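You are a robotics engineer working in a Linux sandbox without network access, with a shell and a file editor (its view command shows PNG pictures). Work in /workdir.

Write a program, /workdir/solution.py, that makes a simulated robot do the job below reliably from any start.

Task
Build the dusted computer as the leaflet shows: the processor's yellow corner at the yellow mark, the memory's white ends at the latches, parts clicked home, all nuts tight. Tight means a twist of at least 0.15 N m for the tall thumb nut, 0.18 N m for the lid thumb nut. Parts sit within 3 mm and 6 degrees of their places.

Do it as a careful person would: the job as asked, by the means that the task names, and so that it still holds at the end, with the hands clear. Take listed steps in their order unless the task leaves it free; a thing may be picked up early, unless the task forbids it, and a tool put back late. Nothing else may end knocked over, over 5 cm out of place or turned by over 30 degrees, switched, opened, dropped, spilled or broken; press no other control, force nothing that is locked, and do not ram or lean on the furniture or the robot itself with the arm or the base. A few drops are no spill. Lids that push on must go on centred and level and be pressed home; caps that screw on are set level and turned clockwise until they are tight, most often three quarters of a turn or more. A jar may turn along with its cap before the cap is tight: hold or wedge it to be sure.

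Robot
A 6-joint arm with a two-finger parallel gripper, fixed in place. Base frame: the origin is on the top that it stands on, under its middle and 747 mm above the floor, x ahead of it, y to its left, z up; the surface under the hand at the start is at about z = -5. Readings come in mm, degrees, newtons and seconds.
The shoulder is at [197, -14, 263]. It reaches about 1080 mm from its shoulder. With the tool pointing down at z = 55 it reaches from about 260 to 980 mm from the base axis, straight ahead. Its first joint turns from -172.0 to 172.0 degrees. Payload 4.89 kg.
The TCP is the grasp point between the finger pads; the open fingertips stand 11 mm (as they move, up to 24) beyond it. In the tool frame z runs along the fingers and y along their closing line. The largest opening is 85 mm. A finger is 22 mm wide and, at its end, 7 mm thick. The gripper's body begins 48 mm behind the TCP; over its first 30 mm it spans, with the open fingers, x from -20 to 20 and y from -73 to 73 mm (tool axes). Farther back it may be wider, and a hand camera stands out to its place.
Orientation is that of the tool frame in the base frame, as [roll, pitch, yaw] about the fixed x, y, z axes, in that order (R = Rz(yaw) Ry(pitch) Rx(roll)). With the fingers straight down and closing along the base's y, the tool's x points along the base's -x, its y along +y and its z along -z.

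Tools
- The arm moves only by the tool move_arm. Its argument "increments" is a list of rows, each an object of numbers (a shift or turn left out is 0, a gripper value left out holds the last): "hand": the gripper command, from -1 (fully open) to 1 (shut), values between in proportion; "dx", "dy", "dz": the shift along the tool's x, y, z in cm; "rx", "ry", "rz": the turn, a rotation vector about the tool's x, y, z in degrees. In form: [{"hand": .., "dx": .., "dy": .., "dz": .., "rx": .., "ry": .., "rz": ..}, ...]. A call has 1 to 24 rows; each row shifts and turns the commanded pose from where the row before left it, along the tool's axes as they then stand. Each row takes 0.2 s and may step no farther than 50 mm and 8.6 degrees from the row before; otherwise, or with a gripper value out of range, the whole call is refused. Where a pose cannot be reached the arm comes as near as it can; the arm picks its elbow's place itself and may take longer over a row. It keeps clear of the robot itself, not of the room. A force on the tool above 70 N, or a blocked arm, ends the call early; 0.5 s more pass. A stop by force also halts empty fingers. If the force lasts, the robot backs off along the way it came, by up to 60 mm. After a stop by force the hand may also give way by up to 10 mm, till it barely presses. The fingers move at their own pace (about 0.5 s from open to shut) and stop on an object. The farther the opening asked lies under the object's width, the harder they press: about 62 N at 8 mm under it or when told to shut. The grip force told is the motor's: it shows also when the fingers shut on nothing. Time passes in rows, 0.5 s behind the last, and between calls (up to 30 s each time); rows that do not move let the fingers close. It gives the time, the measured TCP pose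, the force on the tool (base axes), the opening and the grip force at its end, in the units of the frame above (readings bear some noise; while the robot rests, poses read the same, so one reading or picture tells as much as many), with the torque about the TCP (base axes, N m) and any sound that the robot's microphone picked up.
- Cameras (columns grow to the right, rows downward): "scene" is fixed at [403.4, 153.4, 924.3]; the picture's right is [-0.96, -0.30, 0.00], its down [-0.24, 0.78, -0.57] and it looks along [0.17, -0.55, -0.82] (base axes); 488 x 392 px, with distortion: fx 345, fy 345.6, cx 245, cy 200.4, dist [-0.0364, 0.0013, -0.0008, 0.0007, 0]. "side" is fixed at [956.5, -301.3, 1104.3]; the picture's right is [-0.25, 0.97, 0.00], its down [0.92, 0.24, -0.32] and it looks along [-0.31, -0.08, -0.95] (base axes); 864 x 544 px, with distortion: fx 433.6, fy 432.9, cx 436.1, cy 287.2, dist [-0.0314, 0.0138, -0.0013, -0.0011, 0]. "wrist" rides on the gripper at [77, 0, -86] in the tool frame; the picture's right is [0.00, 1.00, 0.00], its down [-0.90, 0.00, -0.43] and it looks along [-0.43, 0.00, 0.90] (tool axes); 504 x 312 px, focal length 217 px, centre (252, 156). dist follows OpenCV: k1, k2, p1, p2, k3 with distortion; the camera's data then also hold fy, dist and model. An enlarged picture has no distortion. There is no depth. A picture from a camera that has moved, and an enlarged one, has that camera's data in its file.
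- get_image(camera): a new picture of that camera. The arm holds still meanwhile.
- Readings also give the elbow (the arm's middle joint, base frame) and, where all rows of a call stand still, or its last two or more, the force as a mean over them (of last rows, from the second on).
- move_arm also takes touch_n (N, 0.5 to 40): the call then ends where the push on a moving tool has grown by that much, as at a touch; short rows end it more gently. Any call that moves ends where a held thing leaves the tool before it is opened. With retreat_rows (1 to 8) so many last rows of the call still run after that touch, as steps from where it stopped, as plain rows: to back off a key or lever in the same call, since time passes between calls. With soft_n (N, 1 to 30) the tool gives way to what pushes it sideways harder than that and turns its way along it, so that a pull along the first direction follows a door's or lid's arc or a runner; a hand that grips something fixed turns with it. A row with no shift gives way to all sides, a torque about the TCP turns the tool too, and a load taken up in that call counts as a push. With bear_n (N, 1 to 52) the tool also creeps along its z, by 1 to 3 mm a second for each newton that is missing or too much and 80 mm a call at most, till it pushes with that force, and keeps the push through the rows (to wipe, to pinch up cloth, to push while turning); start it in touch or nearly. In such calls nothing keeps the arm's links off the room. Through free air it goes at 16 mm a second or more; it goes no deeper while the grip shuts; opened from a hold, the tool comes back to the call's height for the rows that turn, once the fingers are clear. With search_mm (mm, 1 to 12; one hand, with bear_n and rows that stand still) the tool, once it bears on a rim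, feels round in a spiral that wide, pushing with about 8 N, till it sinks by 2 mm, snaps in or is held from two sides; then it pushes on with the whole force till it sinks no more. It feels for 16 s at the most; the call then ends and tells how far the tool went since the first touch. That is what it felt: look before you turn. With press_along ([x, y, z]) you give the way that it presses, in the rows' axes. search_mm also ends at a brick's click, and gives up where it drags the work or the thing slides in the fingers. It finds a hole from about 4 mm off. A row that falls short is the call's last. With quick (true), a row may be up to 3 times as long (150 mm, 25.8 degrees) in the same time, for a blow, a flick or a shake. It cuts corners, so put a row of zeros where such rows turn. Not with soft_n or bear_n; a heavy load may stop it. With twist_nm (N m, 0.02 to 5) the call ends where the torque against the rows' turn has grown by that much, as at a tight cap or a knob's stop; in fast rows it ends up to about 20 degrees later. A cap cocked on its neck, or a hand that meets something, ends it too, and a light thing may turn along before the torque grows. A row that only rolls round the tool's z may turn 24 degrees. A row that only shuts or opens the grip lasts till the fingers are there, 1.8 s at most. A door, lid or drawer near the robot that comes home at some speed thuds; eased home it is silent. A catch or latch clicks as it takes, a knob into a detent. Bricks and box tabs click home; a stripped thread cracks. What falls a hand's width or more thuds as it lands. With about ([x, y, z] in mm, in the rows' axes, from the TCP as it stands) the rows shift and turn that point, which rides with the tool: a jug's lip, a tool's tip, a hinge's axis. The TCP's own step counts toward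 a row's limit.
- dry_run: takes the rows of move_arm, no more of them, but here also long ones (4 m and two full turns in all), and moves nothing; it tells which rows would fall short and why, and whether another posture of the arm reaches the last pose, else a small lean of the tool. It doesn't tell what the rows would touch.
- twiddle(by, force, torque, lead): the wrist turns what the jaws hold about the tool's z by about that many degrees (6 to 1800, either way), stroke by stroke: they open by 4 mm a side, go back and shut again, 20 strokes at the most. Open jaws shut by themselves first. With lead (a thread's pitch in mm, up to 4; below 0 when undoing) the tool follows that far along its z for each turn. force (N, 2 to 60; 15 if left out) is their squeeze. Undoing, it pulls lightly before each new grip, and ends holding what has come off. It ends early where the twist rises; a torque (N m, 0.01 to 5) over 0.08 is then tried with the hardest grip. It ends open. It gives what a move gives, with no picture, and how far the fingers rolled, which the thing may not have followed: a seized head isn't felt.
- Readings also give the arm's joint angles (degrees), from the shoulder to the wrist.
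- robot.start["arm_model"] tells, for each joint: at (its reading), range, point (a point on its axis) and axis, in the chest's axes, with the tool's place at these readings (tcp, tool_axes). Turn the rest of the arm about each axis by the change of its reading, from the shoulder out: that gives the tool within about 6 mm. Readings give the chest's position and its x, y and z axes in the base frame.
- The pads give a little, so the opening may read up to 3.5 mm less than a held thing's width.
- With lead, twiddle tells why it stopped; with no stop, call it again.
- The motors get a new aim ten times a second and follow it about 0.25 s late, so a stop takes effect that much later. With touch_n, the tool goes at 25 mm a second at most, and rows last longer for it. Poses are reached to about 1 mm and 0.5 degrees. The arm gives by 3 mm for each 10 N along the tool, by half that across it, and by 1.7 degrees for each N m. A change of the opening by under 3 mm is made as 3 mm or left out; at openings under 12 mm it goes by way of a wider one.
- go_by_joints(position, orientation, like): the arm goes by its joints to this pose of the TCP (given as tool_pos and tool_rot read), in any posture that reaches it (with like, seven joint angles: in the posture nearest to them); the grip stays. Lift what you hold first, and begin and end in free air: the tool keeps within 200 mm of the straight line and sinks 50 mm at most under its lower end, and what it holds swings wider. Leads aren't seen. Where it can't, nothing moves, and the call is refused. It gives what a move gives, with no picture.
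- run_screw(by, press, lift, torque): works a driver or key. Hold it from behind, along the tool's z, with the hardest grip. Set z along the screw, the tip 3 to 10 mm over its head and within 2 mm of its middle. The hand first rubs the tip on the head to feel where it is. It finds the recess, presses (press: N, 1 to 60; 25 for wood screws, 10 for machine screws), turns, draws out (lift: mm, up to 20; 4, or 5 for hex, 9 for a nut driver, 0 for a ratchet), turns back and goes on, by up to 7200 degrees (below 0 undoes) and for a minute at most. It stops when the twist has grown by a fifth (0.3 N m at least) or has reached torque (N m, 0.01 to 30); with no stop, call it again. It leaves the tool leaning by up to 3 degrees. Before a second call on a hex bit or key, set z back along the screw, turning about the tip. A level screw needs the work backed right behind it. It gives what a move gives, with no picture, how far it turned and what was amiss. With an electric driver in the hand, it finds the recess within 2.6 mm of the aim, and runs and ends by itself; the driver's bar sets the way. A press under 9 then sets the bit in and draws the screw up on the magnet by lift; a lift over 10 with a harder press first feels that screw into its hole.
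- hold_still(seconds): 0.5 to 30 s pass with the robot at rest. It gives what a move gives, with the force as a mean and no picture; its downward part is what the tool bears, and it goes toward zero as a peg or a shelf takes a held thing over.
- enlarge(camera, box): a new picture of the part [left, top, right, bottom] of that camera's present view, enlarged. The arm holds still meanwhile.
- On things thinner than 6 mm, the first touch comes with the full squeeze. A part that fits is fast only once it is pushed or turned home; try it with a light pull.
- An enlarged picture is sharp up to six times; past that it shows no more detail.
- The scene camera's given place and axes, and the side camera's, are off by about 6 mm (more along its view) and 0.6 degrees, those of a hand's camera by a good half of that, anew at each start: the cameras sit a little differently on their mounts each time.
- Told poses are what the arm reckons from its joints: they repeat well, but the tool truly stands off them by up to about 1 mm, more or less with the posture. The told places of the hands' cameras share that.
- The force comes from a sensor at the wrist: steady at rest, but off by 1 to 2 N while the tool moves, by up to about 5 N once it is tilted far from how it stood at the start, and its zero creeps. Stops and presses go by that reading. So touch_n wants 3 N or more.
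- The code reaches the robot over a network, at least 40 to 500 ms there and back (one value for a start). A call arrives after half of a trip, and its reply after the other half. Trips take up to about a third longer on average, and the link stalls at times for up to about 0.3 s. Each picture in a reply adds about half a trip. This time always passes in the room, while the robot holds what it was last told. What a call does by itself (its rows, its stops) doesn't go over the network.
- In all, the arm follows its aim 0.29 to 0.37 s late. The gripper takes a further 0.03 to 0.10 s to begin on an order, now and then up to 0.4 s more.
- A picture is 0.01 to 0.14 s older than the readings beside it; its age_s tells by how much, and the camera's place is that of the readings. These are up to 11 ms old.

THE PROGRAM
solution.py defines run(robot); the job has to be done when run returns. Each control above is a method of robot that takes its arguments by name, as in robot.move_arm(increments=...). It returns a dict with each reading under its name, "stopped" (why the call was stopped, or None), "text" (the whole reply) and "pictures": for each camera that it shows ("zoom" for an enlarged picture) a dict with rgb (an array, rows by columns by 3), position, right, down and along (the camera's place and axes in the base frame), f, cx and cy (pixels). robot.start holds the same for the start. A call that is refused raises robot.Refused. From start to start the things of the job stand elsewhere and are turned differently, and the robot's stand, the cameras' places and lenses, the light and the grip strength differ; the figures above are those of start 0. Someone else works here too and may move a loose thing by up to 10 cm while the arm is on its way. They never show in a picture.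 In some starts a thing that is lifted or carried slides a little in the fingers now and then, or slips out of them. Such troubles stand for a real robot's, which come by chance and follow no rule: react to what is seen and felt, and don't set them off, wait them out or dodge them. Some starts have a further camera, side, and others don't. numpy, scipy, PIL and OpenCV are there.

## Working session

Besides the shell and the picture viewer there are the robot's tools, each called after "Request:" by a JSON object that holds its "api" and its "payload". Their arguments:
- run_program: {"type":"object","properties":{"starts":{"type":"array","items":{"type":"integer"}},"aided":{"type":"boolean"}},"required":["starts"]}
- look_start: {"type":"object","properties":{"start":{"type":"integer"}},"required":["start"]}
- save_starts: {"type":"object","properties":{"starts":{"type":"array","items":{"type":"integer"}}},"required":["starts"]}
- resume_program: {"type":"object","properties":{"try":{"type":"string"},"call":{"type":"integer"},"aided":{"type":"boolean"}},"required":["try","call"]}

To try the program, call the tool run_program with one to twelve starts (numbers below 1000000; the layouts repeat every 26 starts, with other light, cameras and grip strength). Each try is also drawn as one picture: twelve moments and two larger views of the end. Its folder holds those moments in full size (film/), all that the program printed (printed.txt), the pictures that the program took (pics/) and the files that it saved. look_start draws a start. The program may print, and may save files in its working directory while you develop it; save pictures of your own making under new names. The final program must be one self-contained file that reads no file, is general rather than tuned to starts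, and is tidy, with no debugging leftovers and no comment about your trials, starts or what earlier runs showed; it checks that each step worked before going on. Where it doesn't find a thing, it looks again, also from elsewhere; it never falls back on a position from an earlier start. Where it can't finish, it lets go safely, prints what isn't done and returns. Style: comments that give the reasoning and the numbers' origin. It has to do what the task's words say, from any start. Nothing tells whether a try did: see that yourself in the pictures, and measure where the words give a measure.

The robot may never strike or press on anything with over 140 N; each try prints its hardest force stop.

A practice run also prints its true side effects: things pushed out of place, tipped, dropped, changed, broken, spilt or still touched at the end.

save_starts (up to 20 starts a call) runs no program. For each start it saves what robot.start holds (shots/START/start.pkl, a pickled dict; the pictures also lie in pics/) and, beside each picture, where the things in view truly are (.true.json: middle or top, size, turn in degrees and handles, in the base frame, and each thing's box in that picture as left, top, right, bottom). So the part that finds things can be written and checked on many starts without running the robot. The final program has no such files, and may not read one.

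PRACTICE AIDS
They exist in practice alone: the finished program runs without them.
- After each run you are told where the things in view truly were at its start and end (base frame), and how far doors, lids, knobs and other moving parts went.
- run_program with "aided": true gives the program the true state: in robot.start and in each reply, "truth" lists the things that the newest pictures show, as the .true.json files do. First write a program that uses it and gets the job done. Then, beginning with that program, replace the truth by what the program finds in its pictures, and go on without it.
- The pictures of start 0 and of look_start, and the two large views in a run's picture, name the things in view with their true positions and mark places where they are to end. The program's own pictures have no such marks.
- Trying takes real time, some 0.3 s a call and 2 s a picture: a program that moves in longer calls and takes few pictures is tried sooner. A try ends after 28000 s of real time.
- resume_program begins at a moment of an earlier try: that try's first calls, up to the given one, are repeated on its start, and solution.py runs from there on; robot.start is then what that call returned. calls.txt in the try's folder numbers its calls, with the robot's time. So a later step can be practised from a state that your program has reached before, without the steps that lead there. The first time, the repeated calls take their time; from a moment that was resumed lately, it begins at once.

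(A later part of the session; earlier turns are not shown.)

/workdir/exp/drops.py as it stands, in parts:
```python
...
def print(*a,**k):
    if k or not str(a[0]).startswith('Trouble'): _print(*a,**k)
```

Request:
{"api": "run_program", "payload": {"starts": [228,229,230,231,232,233]}}

```text
start 228: the program ran to its end; ended at 1782 s after 1152 calls; force stops 0; side effects: none; picture: runs/052_start228/film.png
truly, at the start (base frame, mm): computer frame middle [722.0, -75.0, 47.0], turned 93.0 degrees; processor middle [317.0, -226.0, 22.0], turned -177.0 degrees; heat sink middle [901.0, 102.0, 10.0], turned 102.0 degrees; window lid middle [1016.0, -86.0, 9.0], turned -17.0 degrees; tall thumb nut middle [565.0, 24.0, 6.0], turned -109.0 degrees; tall thumb nut middle [526.0, -45.0, 6.0], turned 94.0 degrees; cooling fan middle [753.0, 110.0, 2.0], turned 107.0 degrees; memory stick middle [508.0, -175.0, 15.0], turned -177.0 degrees; memory stick middle [468.0, -177.0, 15.0], turned -177.0 degrees; network card middle [373.0, -183.0, 23.0], turned 93.0 degrees; power module middle [452.0, -12.0, 1.0], turned -127.0 degrees; solid state drive middle [424.0, -180.0, 33.0], turned -177.0 degrees; lid thumb nut middle [515.0, 119.0, 1.0], turned 157.0 degrees; lid thumb nut middle [512.0, 15.0, 3.0], turned -74.0 degrees
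truly, at the end (base frame, mm): computer frame middle [721.0, -76.0, 47.0], turned 93.0 degrees; processor middle [706.0, -118.0, 18.0], turned 93.0 degrees; heat sink middle [705.0, -118.0, 36.0], turned 93.0 degrees; window lid middle [721.0, -76.0, 99.0], turned -87.0 degrees; tall thumb nut middle [662.0, -120.0, 42.0], turned -148.0 degrees; tall thumb nut middle [750.0, -115.0, 43.0], turned -119.0 degrees; cooling fan middle [704.0, -118.0, 52.0], turned 93.0 degrees; memory stick middle [708.0, -59.0, 30.0], turned 93.0 degrees; memory stick middle [707.0, -33.0, 30.0], turned 94.0 degrees; network card middle [795.0, -132.0, 38.0], turned 94.0 degrees; power module middle [795.0, -50.0, 31.0], turned 93.0 degrees; solid state drive middle [716.0, 18.0, 42.0], turned -87.0 degrees; lid thumb nut middle [624.0, 38.0, 97.0], turned 107.0 degrees; lid thumb nut middle [818.0, -191.0, 97.0], turned -176.0 degrees; leaflet middle [688.0, -393.0, 128.0], turned -169.0 degrees
Trouble with the power module: it met something above its place.
Trouble with the power module: it met something above its place.
Trouble with the power module: the power module was not where it should be.
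The computer is built.

start 229: the program ran to its end; ended at 1180 s after 952 calls; force stops 0; side effects: none; picture: runs/052_start229/film.png
truly, at the start (base frame, mm): computer frame middle [760.0, -250.0, 45.0], turned -97.0 degrees; processor middle [375.0, -345.0, 20.0], turned -178.0 degrees; heat sink middle [1048.0, -13.0, 8.0], turned 97.0 degrees; window lid middle [1042.0, -249.0, 7.0], turned 8.0 degrees; tall thumb nut middle [604.0, -66.0, 4.0], turned -145.0 degrees; tall thumb nut middle [578.0, -135.0, 4.0], turned 98.0 degrees; cooling fan middle [940.0, -90.0, 0.0], turned 48.0 degrees; memory stick middle [567.0, -298.0, 13.0], turned -178.0 degrees; memory stick middle [527.0, -299.0, 13.0], turned -178.0 degrees; network card middle [432.0, -303.0, 21.0], turned 92.0 degrees; power module middle [520.0, -131.0, -2.0], turned -102.0 degrees; solid state drive middle [483.0, -301.0, 31.0], turned -178.0 degrees; lid thumb nut middle [517.0, -51.0, 0.0], turned 33.0 degrees; lid thumb nut middle [378.0, -82.0, 0.0], turned -85.0 degrees; parts holder middle [463.0, -302.0, 5.0], turned -178.0 degrees
truly, at the end (base frame, mm): computer frame middle [758.0, -249.0, 45.0], turned -96.0 degrees; processor middle [780.0, -211.0, 16.0], turned -96.0 degrees; heat sink middle [781.0, -211.0, 34.0], turned 83.0 degrees; window lid middle [758.0, -250.0, 97.0], turned 84.0 degrees; tall thumb nut middle [824.0, -216.0, 40.0], turned 11.0 degrees; tall thumb nut middle [737.0, -206.0, 40.0], turned -87.0 degrees; cooling fan middle [781.0, -211.0, 50.0], turned -7.0 degrees; memory stick middle [768.0, -268.0, 28.0], turned -96.0 degrees; memory stick middle [765.0, -294.0, 28.0], turned -96.0 degrees; network card middle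 [695.0, -182.0, 36.0], turned -96.0 degrees; power module middle [681.0, -263.0, 29.0], turned 83.0 degrees; solid state drive middle [748.0, -342.0, 40.0], turned -96.0 degrees; lid thumb nut middle [835.0, -378.0, 94.0], turned -94.0 degrees; lid thumb nut middle [682.0, -120.0, 94.0], turned -171.0 degrees; parts holder middle [463.0, -302.0, 5.0], turned -178.0 degrees
The computer is built.

start 230: the program ran to its end; ended at 1356 s after 1127 calls; force stops 0; side effects: none; picture: runs/052_start230/film.png
truly, at the start (base frame, mm): computer frame middle [794.0, -116.0, 47.0], turned -173.0 degrees; processor middle [411.0, -166.0, 22.0], turned -176.0 degrees; heat sink middle [944.0, 89.0, 10.0], turned 12.0 degrees; window lid middle [1091.0, -106.0, 9.0], turned 179.0 degrees; tall thumb nut middle [543.0, 18.0, 5.0], turned -5.0 degrees; tall thumb nut middle [575.0, 95.0, 5.0], turned -117.0 degrees; cooling fan middle [606.0, 12.0, 2.0], turned 6.0 degrees; memory stick middle [602.0, -114.0, 15.0], turned -176.0 degrees; memory stick middle [562.0, -116.0, 15.0], turned -176.0 degrees; network card middle [467.0, -123.0, 23.0], turned 94.0 degrees; power module middle [394.0, -324.0, 0.0], turned 110.0 degrees; solid state drive middle [518.0, -119.0, 33.0], turned -176.0 degrees; lid thumb nut middle [484.0, 80.0, 2.0], turned 140.0 degrees; lid thumb nut middle [483.0, 9.0, 2.0], turned -146.0 degrees
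truly, at the end (base frame, mm): computer frame middle [793.0, -115.0, 47.0], turned -173.0 degrees; processor middle [835.0, -128.0, 18.0], turned -173.0 degrees; heat sink middle [836.0, -128.0, 35.0], turned 7.0 degrees; window lid middle [792.0, -114.0, 99.0], turned -173.0 degrees; tall thumb nut middle [830.0, -84.0, 42.0], turned 151.0 degrees; tall thumb nut middle [841.0, -171.0, 41.0], turned 54.0 degrees; cooling fan middle [836.0, -128.0, 51.0], turned 7.0 degrees; memory stick middle [777.0, -129.0, 30.0], turned -173.0 degrees; memory stick middle [751.0, -133.0, 30.0], turned -173.0 degrees; network card middle [844.0, -38.0, 38.0], turned -173.0 degrees; power module middle [762.0, -43.0, 31.0], turned -172.0 degrees; solid state drive middle [700.0, -127.0, 42.0], turned -173.0 degrees; lid thumb nut middle [686.0, -220.0, 96.0], turned 36.0 degrees; lid thumb nut middle [901.0, -10.0, 96.0], turned 146.0 degrees; leaflet middle [783.0, -402.0, 127.0], turned 177.0 degrees
The computer is built.

start 231: the program ran to its end; ended at 1915 s after 1375 calls; force stops 0; side effects: none; picture: runs/052_start231/film.png
truly, at the start (base frame, mm): computer frame middle [743.0, -177.0, 50.0], turned 90.0 degrees; processor middle [380.0, -295.0, 25.0], turned -175.0 degrees; heat sink middle [1090.0, -8.0, 13.0], turned 120.0 degrees; window lid middle [1046.0, -213.0, 12.0], turned -10.0 degrees; tall thumb nut middle [577.0, -104.0, 9.0], turned -45.0 degrees; tall thumb nut middle [512.0, -70.0, 9.0], turned 171.0 degrees; cooling fan middle [890.0, -25.0, 5.0], turned 169.0 degrees; memory stick middle [570.0, -239.0, 18.0], turned -175.0 degrees; memory stick middle [530.0, -242.0, 18.0], turned -175.0 degrees; network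 card middle [435.0, -251.0, 26.0], turned 95.0 degrees; power module middle [276.0, -33.0, 3.0], turned 105.0 degrees; solid state drive middle [486.0, -246.0, 36.0], turned -175.0 degrees; lid thumb nut middle [422.0, -23.0, 5.0], turned -150.0 degrees; lid thumb nut middle [386.0, -88.0, 5.0], turned 80.0 degrees; parts holder middle [467.0, -248.0, 10.0], turned -175.0 degrees
truly, at the end (base frame, mm): computer frame middle [742.0, -178.0, 50.0], turned 90.0 degrees; processor middle [724.0, -218.0, 21.0], turned 90.0 degrees; heat sink middle [722.0, -218.0, 39.0], turned 89.0 degrees; window lid middle [742.0, -178.0, 102.0], turned -90.0 degrees; tall thumb nut middle [767.0, -218.0, 46.0], turned 126.0 degrees; tall thumb nut middle [679.0, -218.0, 45.0], turned -166.0 degrees; cooling fan middle [722.0, -218.0, 55.0], turned 180.0 degrees; memory stick middle [730.0, -160.0, 33.0], turned 90.0 degrees; memory stick middle [730.0, -134.0, 33.0], turned 90.0 degrees; network card middle [811.0, -238.0, 41.0], turned 90.0 degrees; power module middle [817.0, -156.0, 34.0], turned 90.0 degrees; solid state drive middle [742.0, -84.0, 45.0], turned -90.0 degrees; lid thumb nut middle [652.0, -58.0, 99.0], turned 128.0 degrees; lid thumb nut middle [831.0, -298.0, 99.0], turned 134.0 degrees; leaflet middle [677.0, -490.0, 131.0], turned 179.0 degrees; parts holder middle [468.0, -248.0, 10.0], turned -175.0 degrees
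Trouble with the processor: it slipped out of the fingers.
Trouble with the tall nut: it slipped out of the fingers.
Trouble with the memory stick: the memory stick was not where it should be.
Trouble with the lid nut: it slipped out of the fingers.
The computer is built.

start 232: the program ran to its end; ended at 1310 s after 939 calls; force stops 0; side effects: none; picture: runs/052_start232/film.png
truly, at the start (base frame, mm): computer frame middle [358.0, -487.0, 50.0], turned -168.0 degrees; processor middle [288.0, -75.0, 25.0], turned 89.0 degrees; heat sink middle [554.0, -781.0, 13.0], turned -21.0 degrees; window lid middle [335.0, -878.0, 12.0], turned 25.0 degrees; tall thumb nut middle [498.0, -319.0, 9.0], turned 146.0 degrees; tall thumb nut middle [466.0, -243.0, 9.0], turned -29.0 degrees; cooling fan middle [516.0, -646.0, 5.0], turned 10.0 degrees; memory stick middle [325.0, -270.0, 18.0], turned 89.0 degrees; memory stick middle [325.0, -230.0, 18.0], turned 89.0 degrees; network card middle [327.0, -134.0, 26.0], turned -1.0 degrees; power module middle [532.0, -262.0, 3.0], turned 20.0 degrees; solid state drive middle [326.0, -186.0, 36.0], turned 89.0 degrees; lid thumb nut middle [501.0, -66.0, 5.0], turned 105.0 degrees; lid thumb nut middle [522.0, -129.0, 5.0], turned -149.0 degrees; parts holder middle [327.0, -166.0, 10.0], turned 89.0 degrees
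truly, at the end (base frame, mm): computer frame middle [358.0, -487.0, 50.0], turned -168.0 degrees; processor middle [401.0, -496.0, 21.0], turned -168.0 degrees; heat sink middle [402.0, -497.0, 39.0], turned -168.0 degrees; window lid middle [359.0, -486.0, 102.0], turned 12.0 degrees; tall thumb nut middle [392.0, -453.0, 45.0], turned 146.0 degrees; tall thumb nut middle [411.0, -539.0, 45.0], turned -177.0 degrees; cooling fan middle [402.0, -497.0, 55.0], turned 12.0 degrees; memory stick middle [343.0, -502.0, 33.0], turned -168.0 degrees; memory stick middle [318.0, -507.0, 33.0], turned -168.0 degrees; network card middle [402.0, -405.0, 41.0], turned -168.0 degrees; power module middle [321.0, -418.0, 34.0], turned 12.0 degrees; solid state drive middle [267.0, -506.0, 45.0], turned 12.0 degrees; lid thumb nut middle [457.0, -373.0, 99.0], turned 11.0 degrees; lid thumb nut middle [260.0, -600.0, 99.0], turned 112.0 degrees; parts holder middle [326.0, -163.0, 10.0], turned 89.0 degrees
The computer is built.

start 233: the program ran to its end; ended at 1367 s after 1161 calls; force stops 0; side effects: none; picture: runs/052_start233/film.png
truly, at the start (base frame, mm): computer frame middle [751.0, -145.0, 50.0], turned -87.0 degrees; processor middle [422.0, -252.0, 25.0], turned -174.0 degrees; heat sink middle [649.0, 56.0, 13.0], turned 9.0 degrees; window lid middle [1023.0, -127.0, 12.0], turned 14.0 degrees; tall thumb nut middle [580.0, -21.0, 8.0], turned 84.0 degrees; tall thumb nut middle [519.0, 3.0, 8.0], turned 154.0 degrees; cooling fan middle [1106.0, 90.0, 5.0], turned -42.0 degrees; memory stick middle [610.0, -191.0, 18.0], turned -174.0 degrees; memory stick middle [570.0, -195.0, 18.0], turned -174.0 degrees; network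 card middle [475.0, -206.0, 26.0], turned 96.0 degrees; power module middle [462.0, -78.0, 3.0], turned -178.0 degrees; solid state drive middle [526.0, -200.0, 36.0], turned -174.0 degrees; lid thumb nut middle [440.0, -9.0, 5.0], turned 74.0 degrees; lid thumb nut middle [339.0, 8.0, 5.0], turned -148.0 degrees
truly, at the end (base frame, mm): computer frame middle [749.0, -145.0, 50.0], turned -86.0 degrees; processor middle [765.0, -103.0, 21.0], turned -86.0 degrees; heat sink middle [766.0, -103.0, 38.0], turned -87.0 degrees; window lid middle [750.0, -144.0, 102.0], turned 94.0 degrees; tall thumb nut middle [721.0, -106.0, 45.0], turned -59.0 degrees; tall thumb nut middle [809.0, -101.0, 44.0], turned -154.0 degrees; cooling fan middle [766.0, -103.0, 54.0], turned 3.0 degrees; memory stick middle [763.0, -162.0, 33.0], turned -86.0 degrees; memory stick middle [764.0, -188.0, 33.0], turned -86.0 degrees; network card middle [676.0, -89.0, 41.0], turned -86.0 degrees; power module middle [676.0, -171.0, 34.0], turned 93.0 degrees; solid state drive middle [755.0, -238.0, 45.0], turned -86.0 degrees; lid thumb nut middle [652.0, -31.0, 99.0], turned 13.0 degrees; lid thumb nut middle [847.0, -259.0, 99.0], turned 160.0 degrees; parts holder middle [505.0, -203.0, 10.0], turned -174.0 degrees
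Trouble with the fan: there is less room beside it than there seemed to be.
Trouble with the fan: the fan was not where it should be.
The computer is built.
```

```bash
cd /workdir && cmp solution.py final_d.py && echo same && python3 -c "import ast;ast.parse(open('solution.py').read());print('parses')" && wc -l solution.py && grep -nE "open\(|truth|pickle|\.save\(|imwrite" solution.py; sed -n 1,40p solution.py
```

```text
same
parses
2475 solution.py
"""Build the open frame computer in the order of its leaflet.

The order is: processor, heat sink, two tall nuts, fan, two memory sticks, network card,
power module, drive, lid, two lid nuts.

Everything is located by fitting the kit's known shapes to the hand camera's pictures, after
that camera has been calibrated on the frame. Each part is looked at before it is gripped, and
again in the hand above its place. It is lowered till it touches, and counts as built in only
when its click has been heard or a picture shows it in its place; nuts are turned till the wrist
reads the twist. A part that lies on its side or too far out is first put down in a better way.
After any trouble the place is looked at from all sides, and the work goes on from what is seen.

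Sizes are measured on the kit, the robot and its table. Limits of force, twist and speed come
from the task and the description of the controls. Costs only rank the choices against each other.
"""

import itertools
from contextlib import suppress
from functools import cached_property, lru_cache

import cv2
import numpy as np
from scipy.spatial.transform import Rotation


# ---------------------------------------------------------------- geometry
# Poses are 4x4 matrices; lengths are in mm and angles in degrees.

X, Y, Z = np.eye(3)


def pose(rotation=None, place=(0, 0, 0)):
    out = np.eye(4)
    if rotation is not None:
        out[:3, :3] = rotation
    out[:3, 3] = place
    return out


def shift(x=0.0, y=0.0, z=0.0):
```

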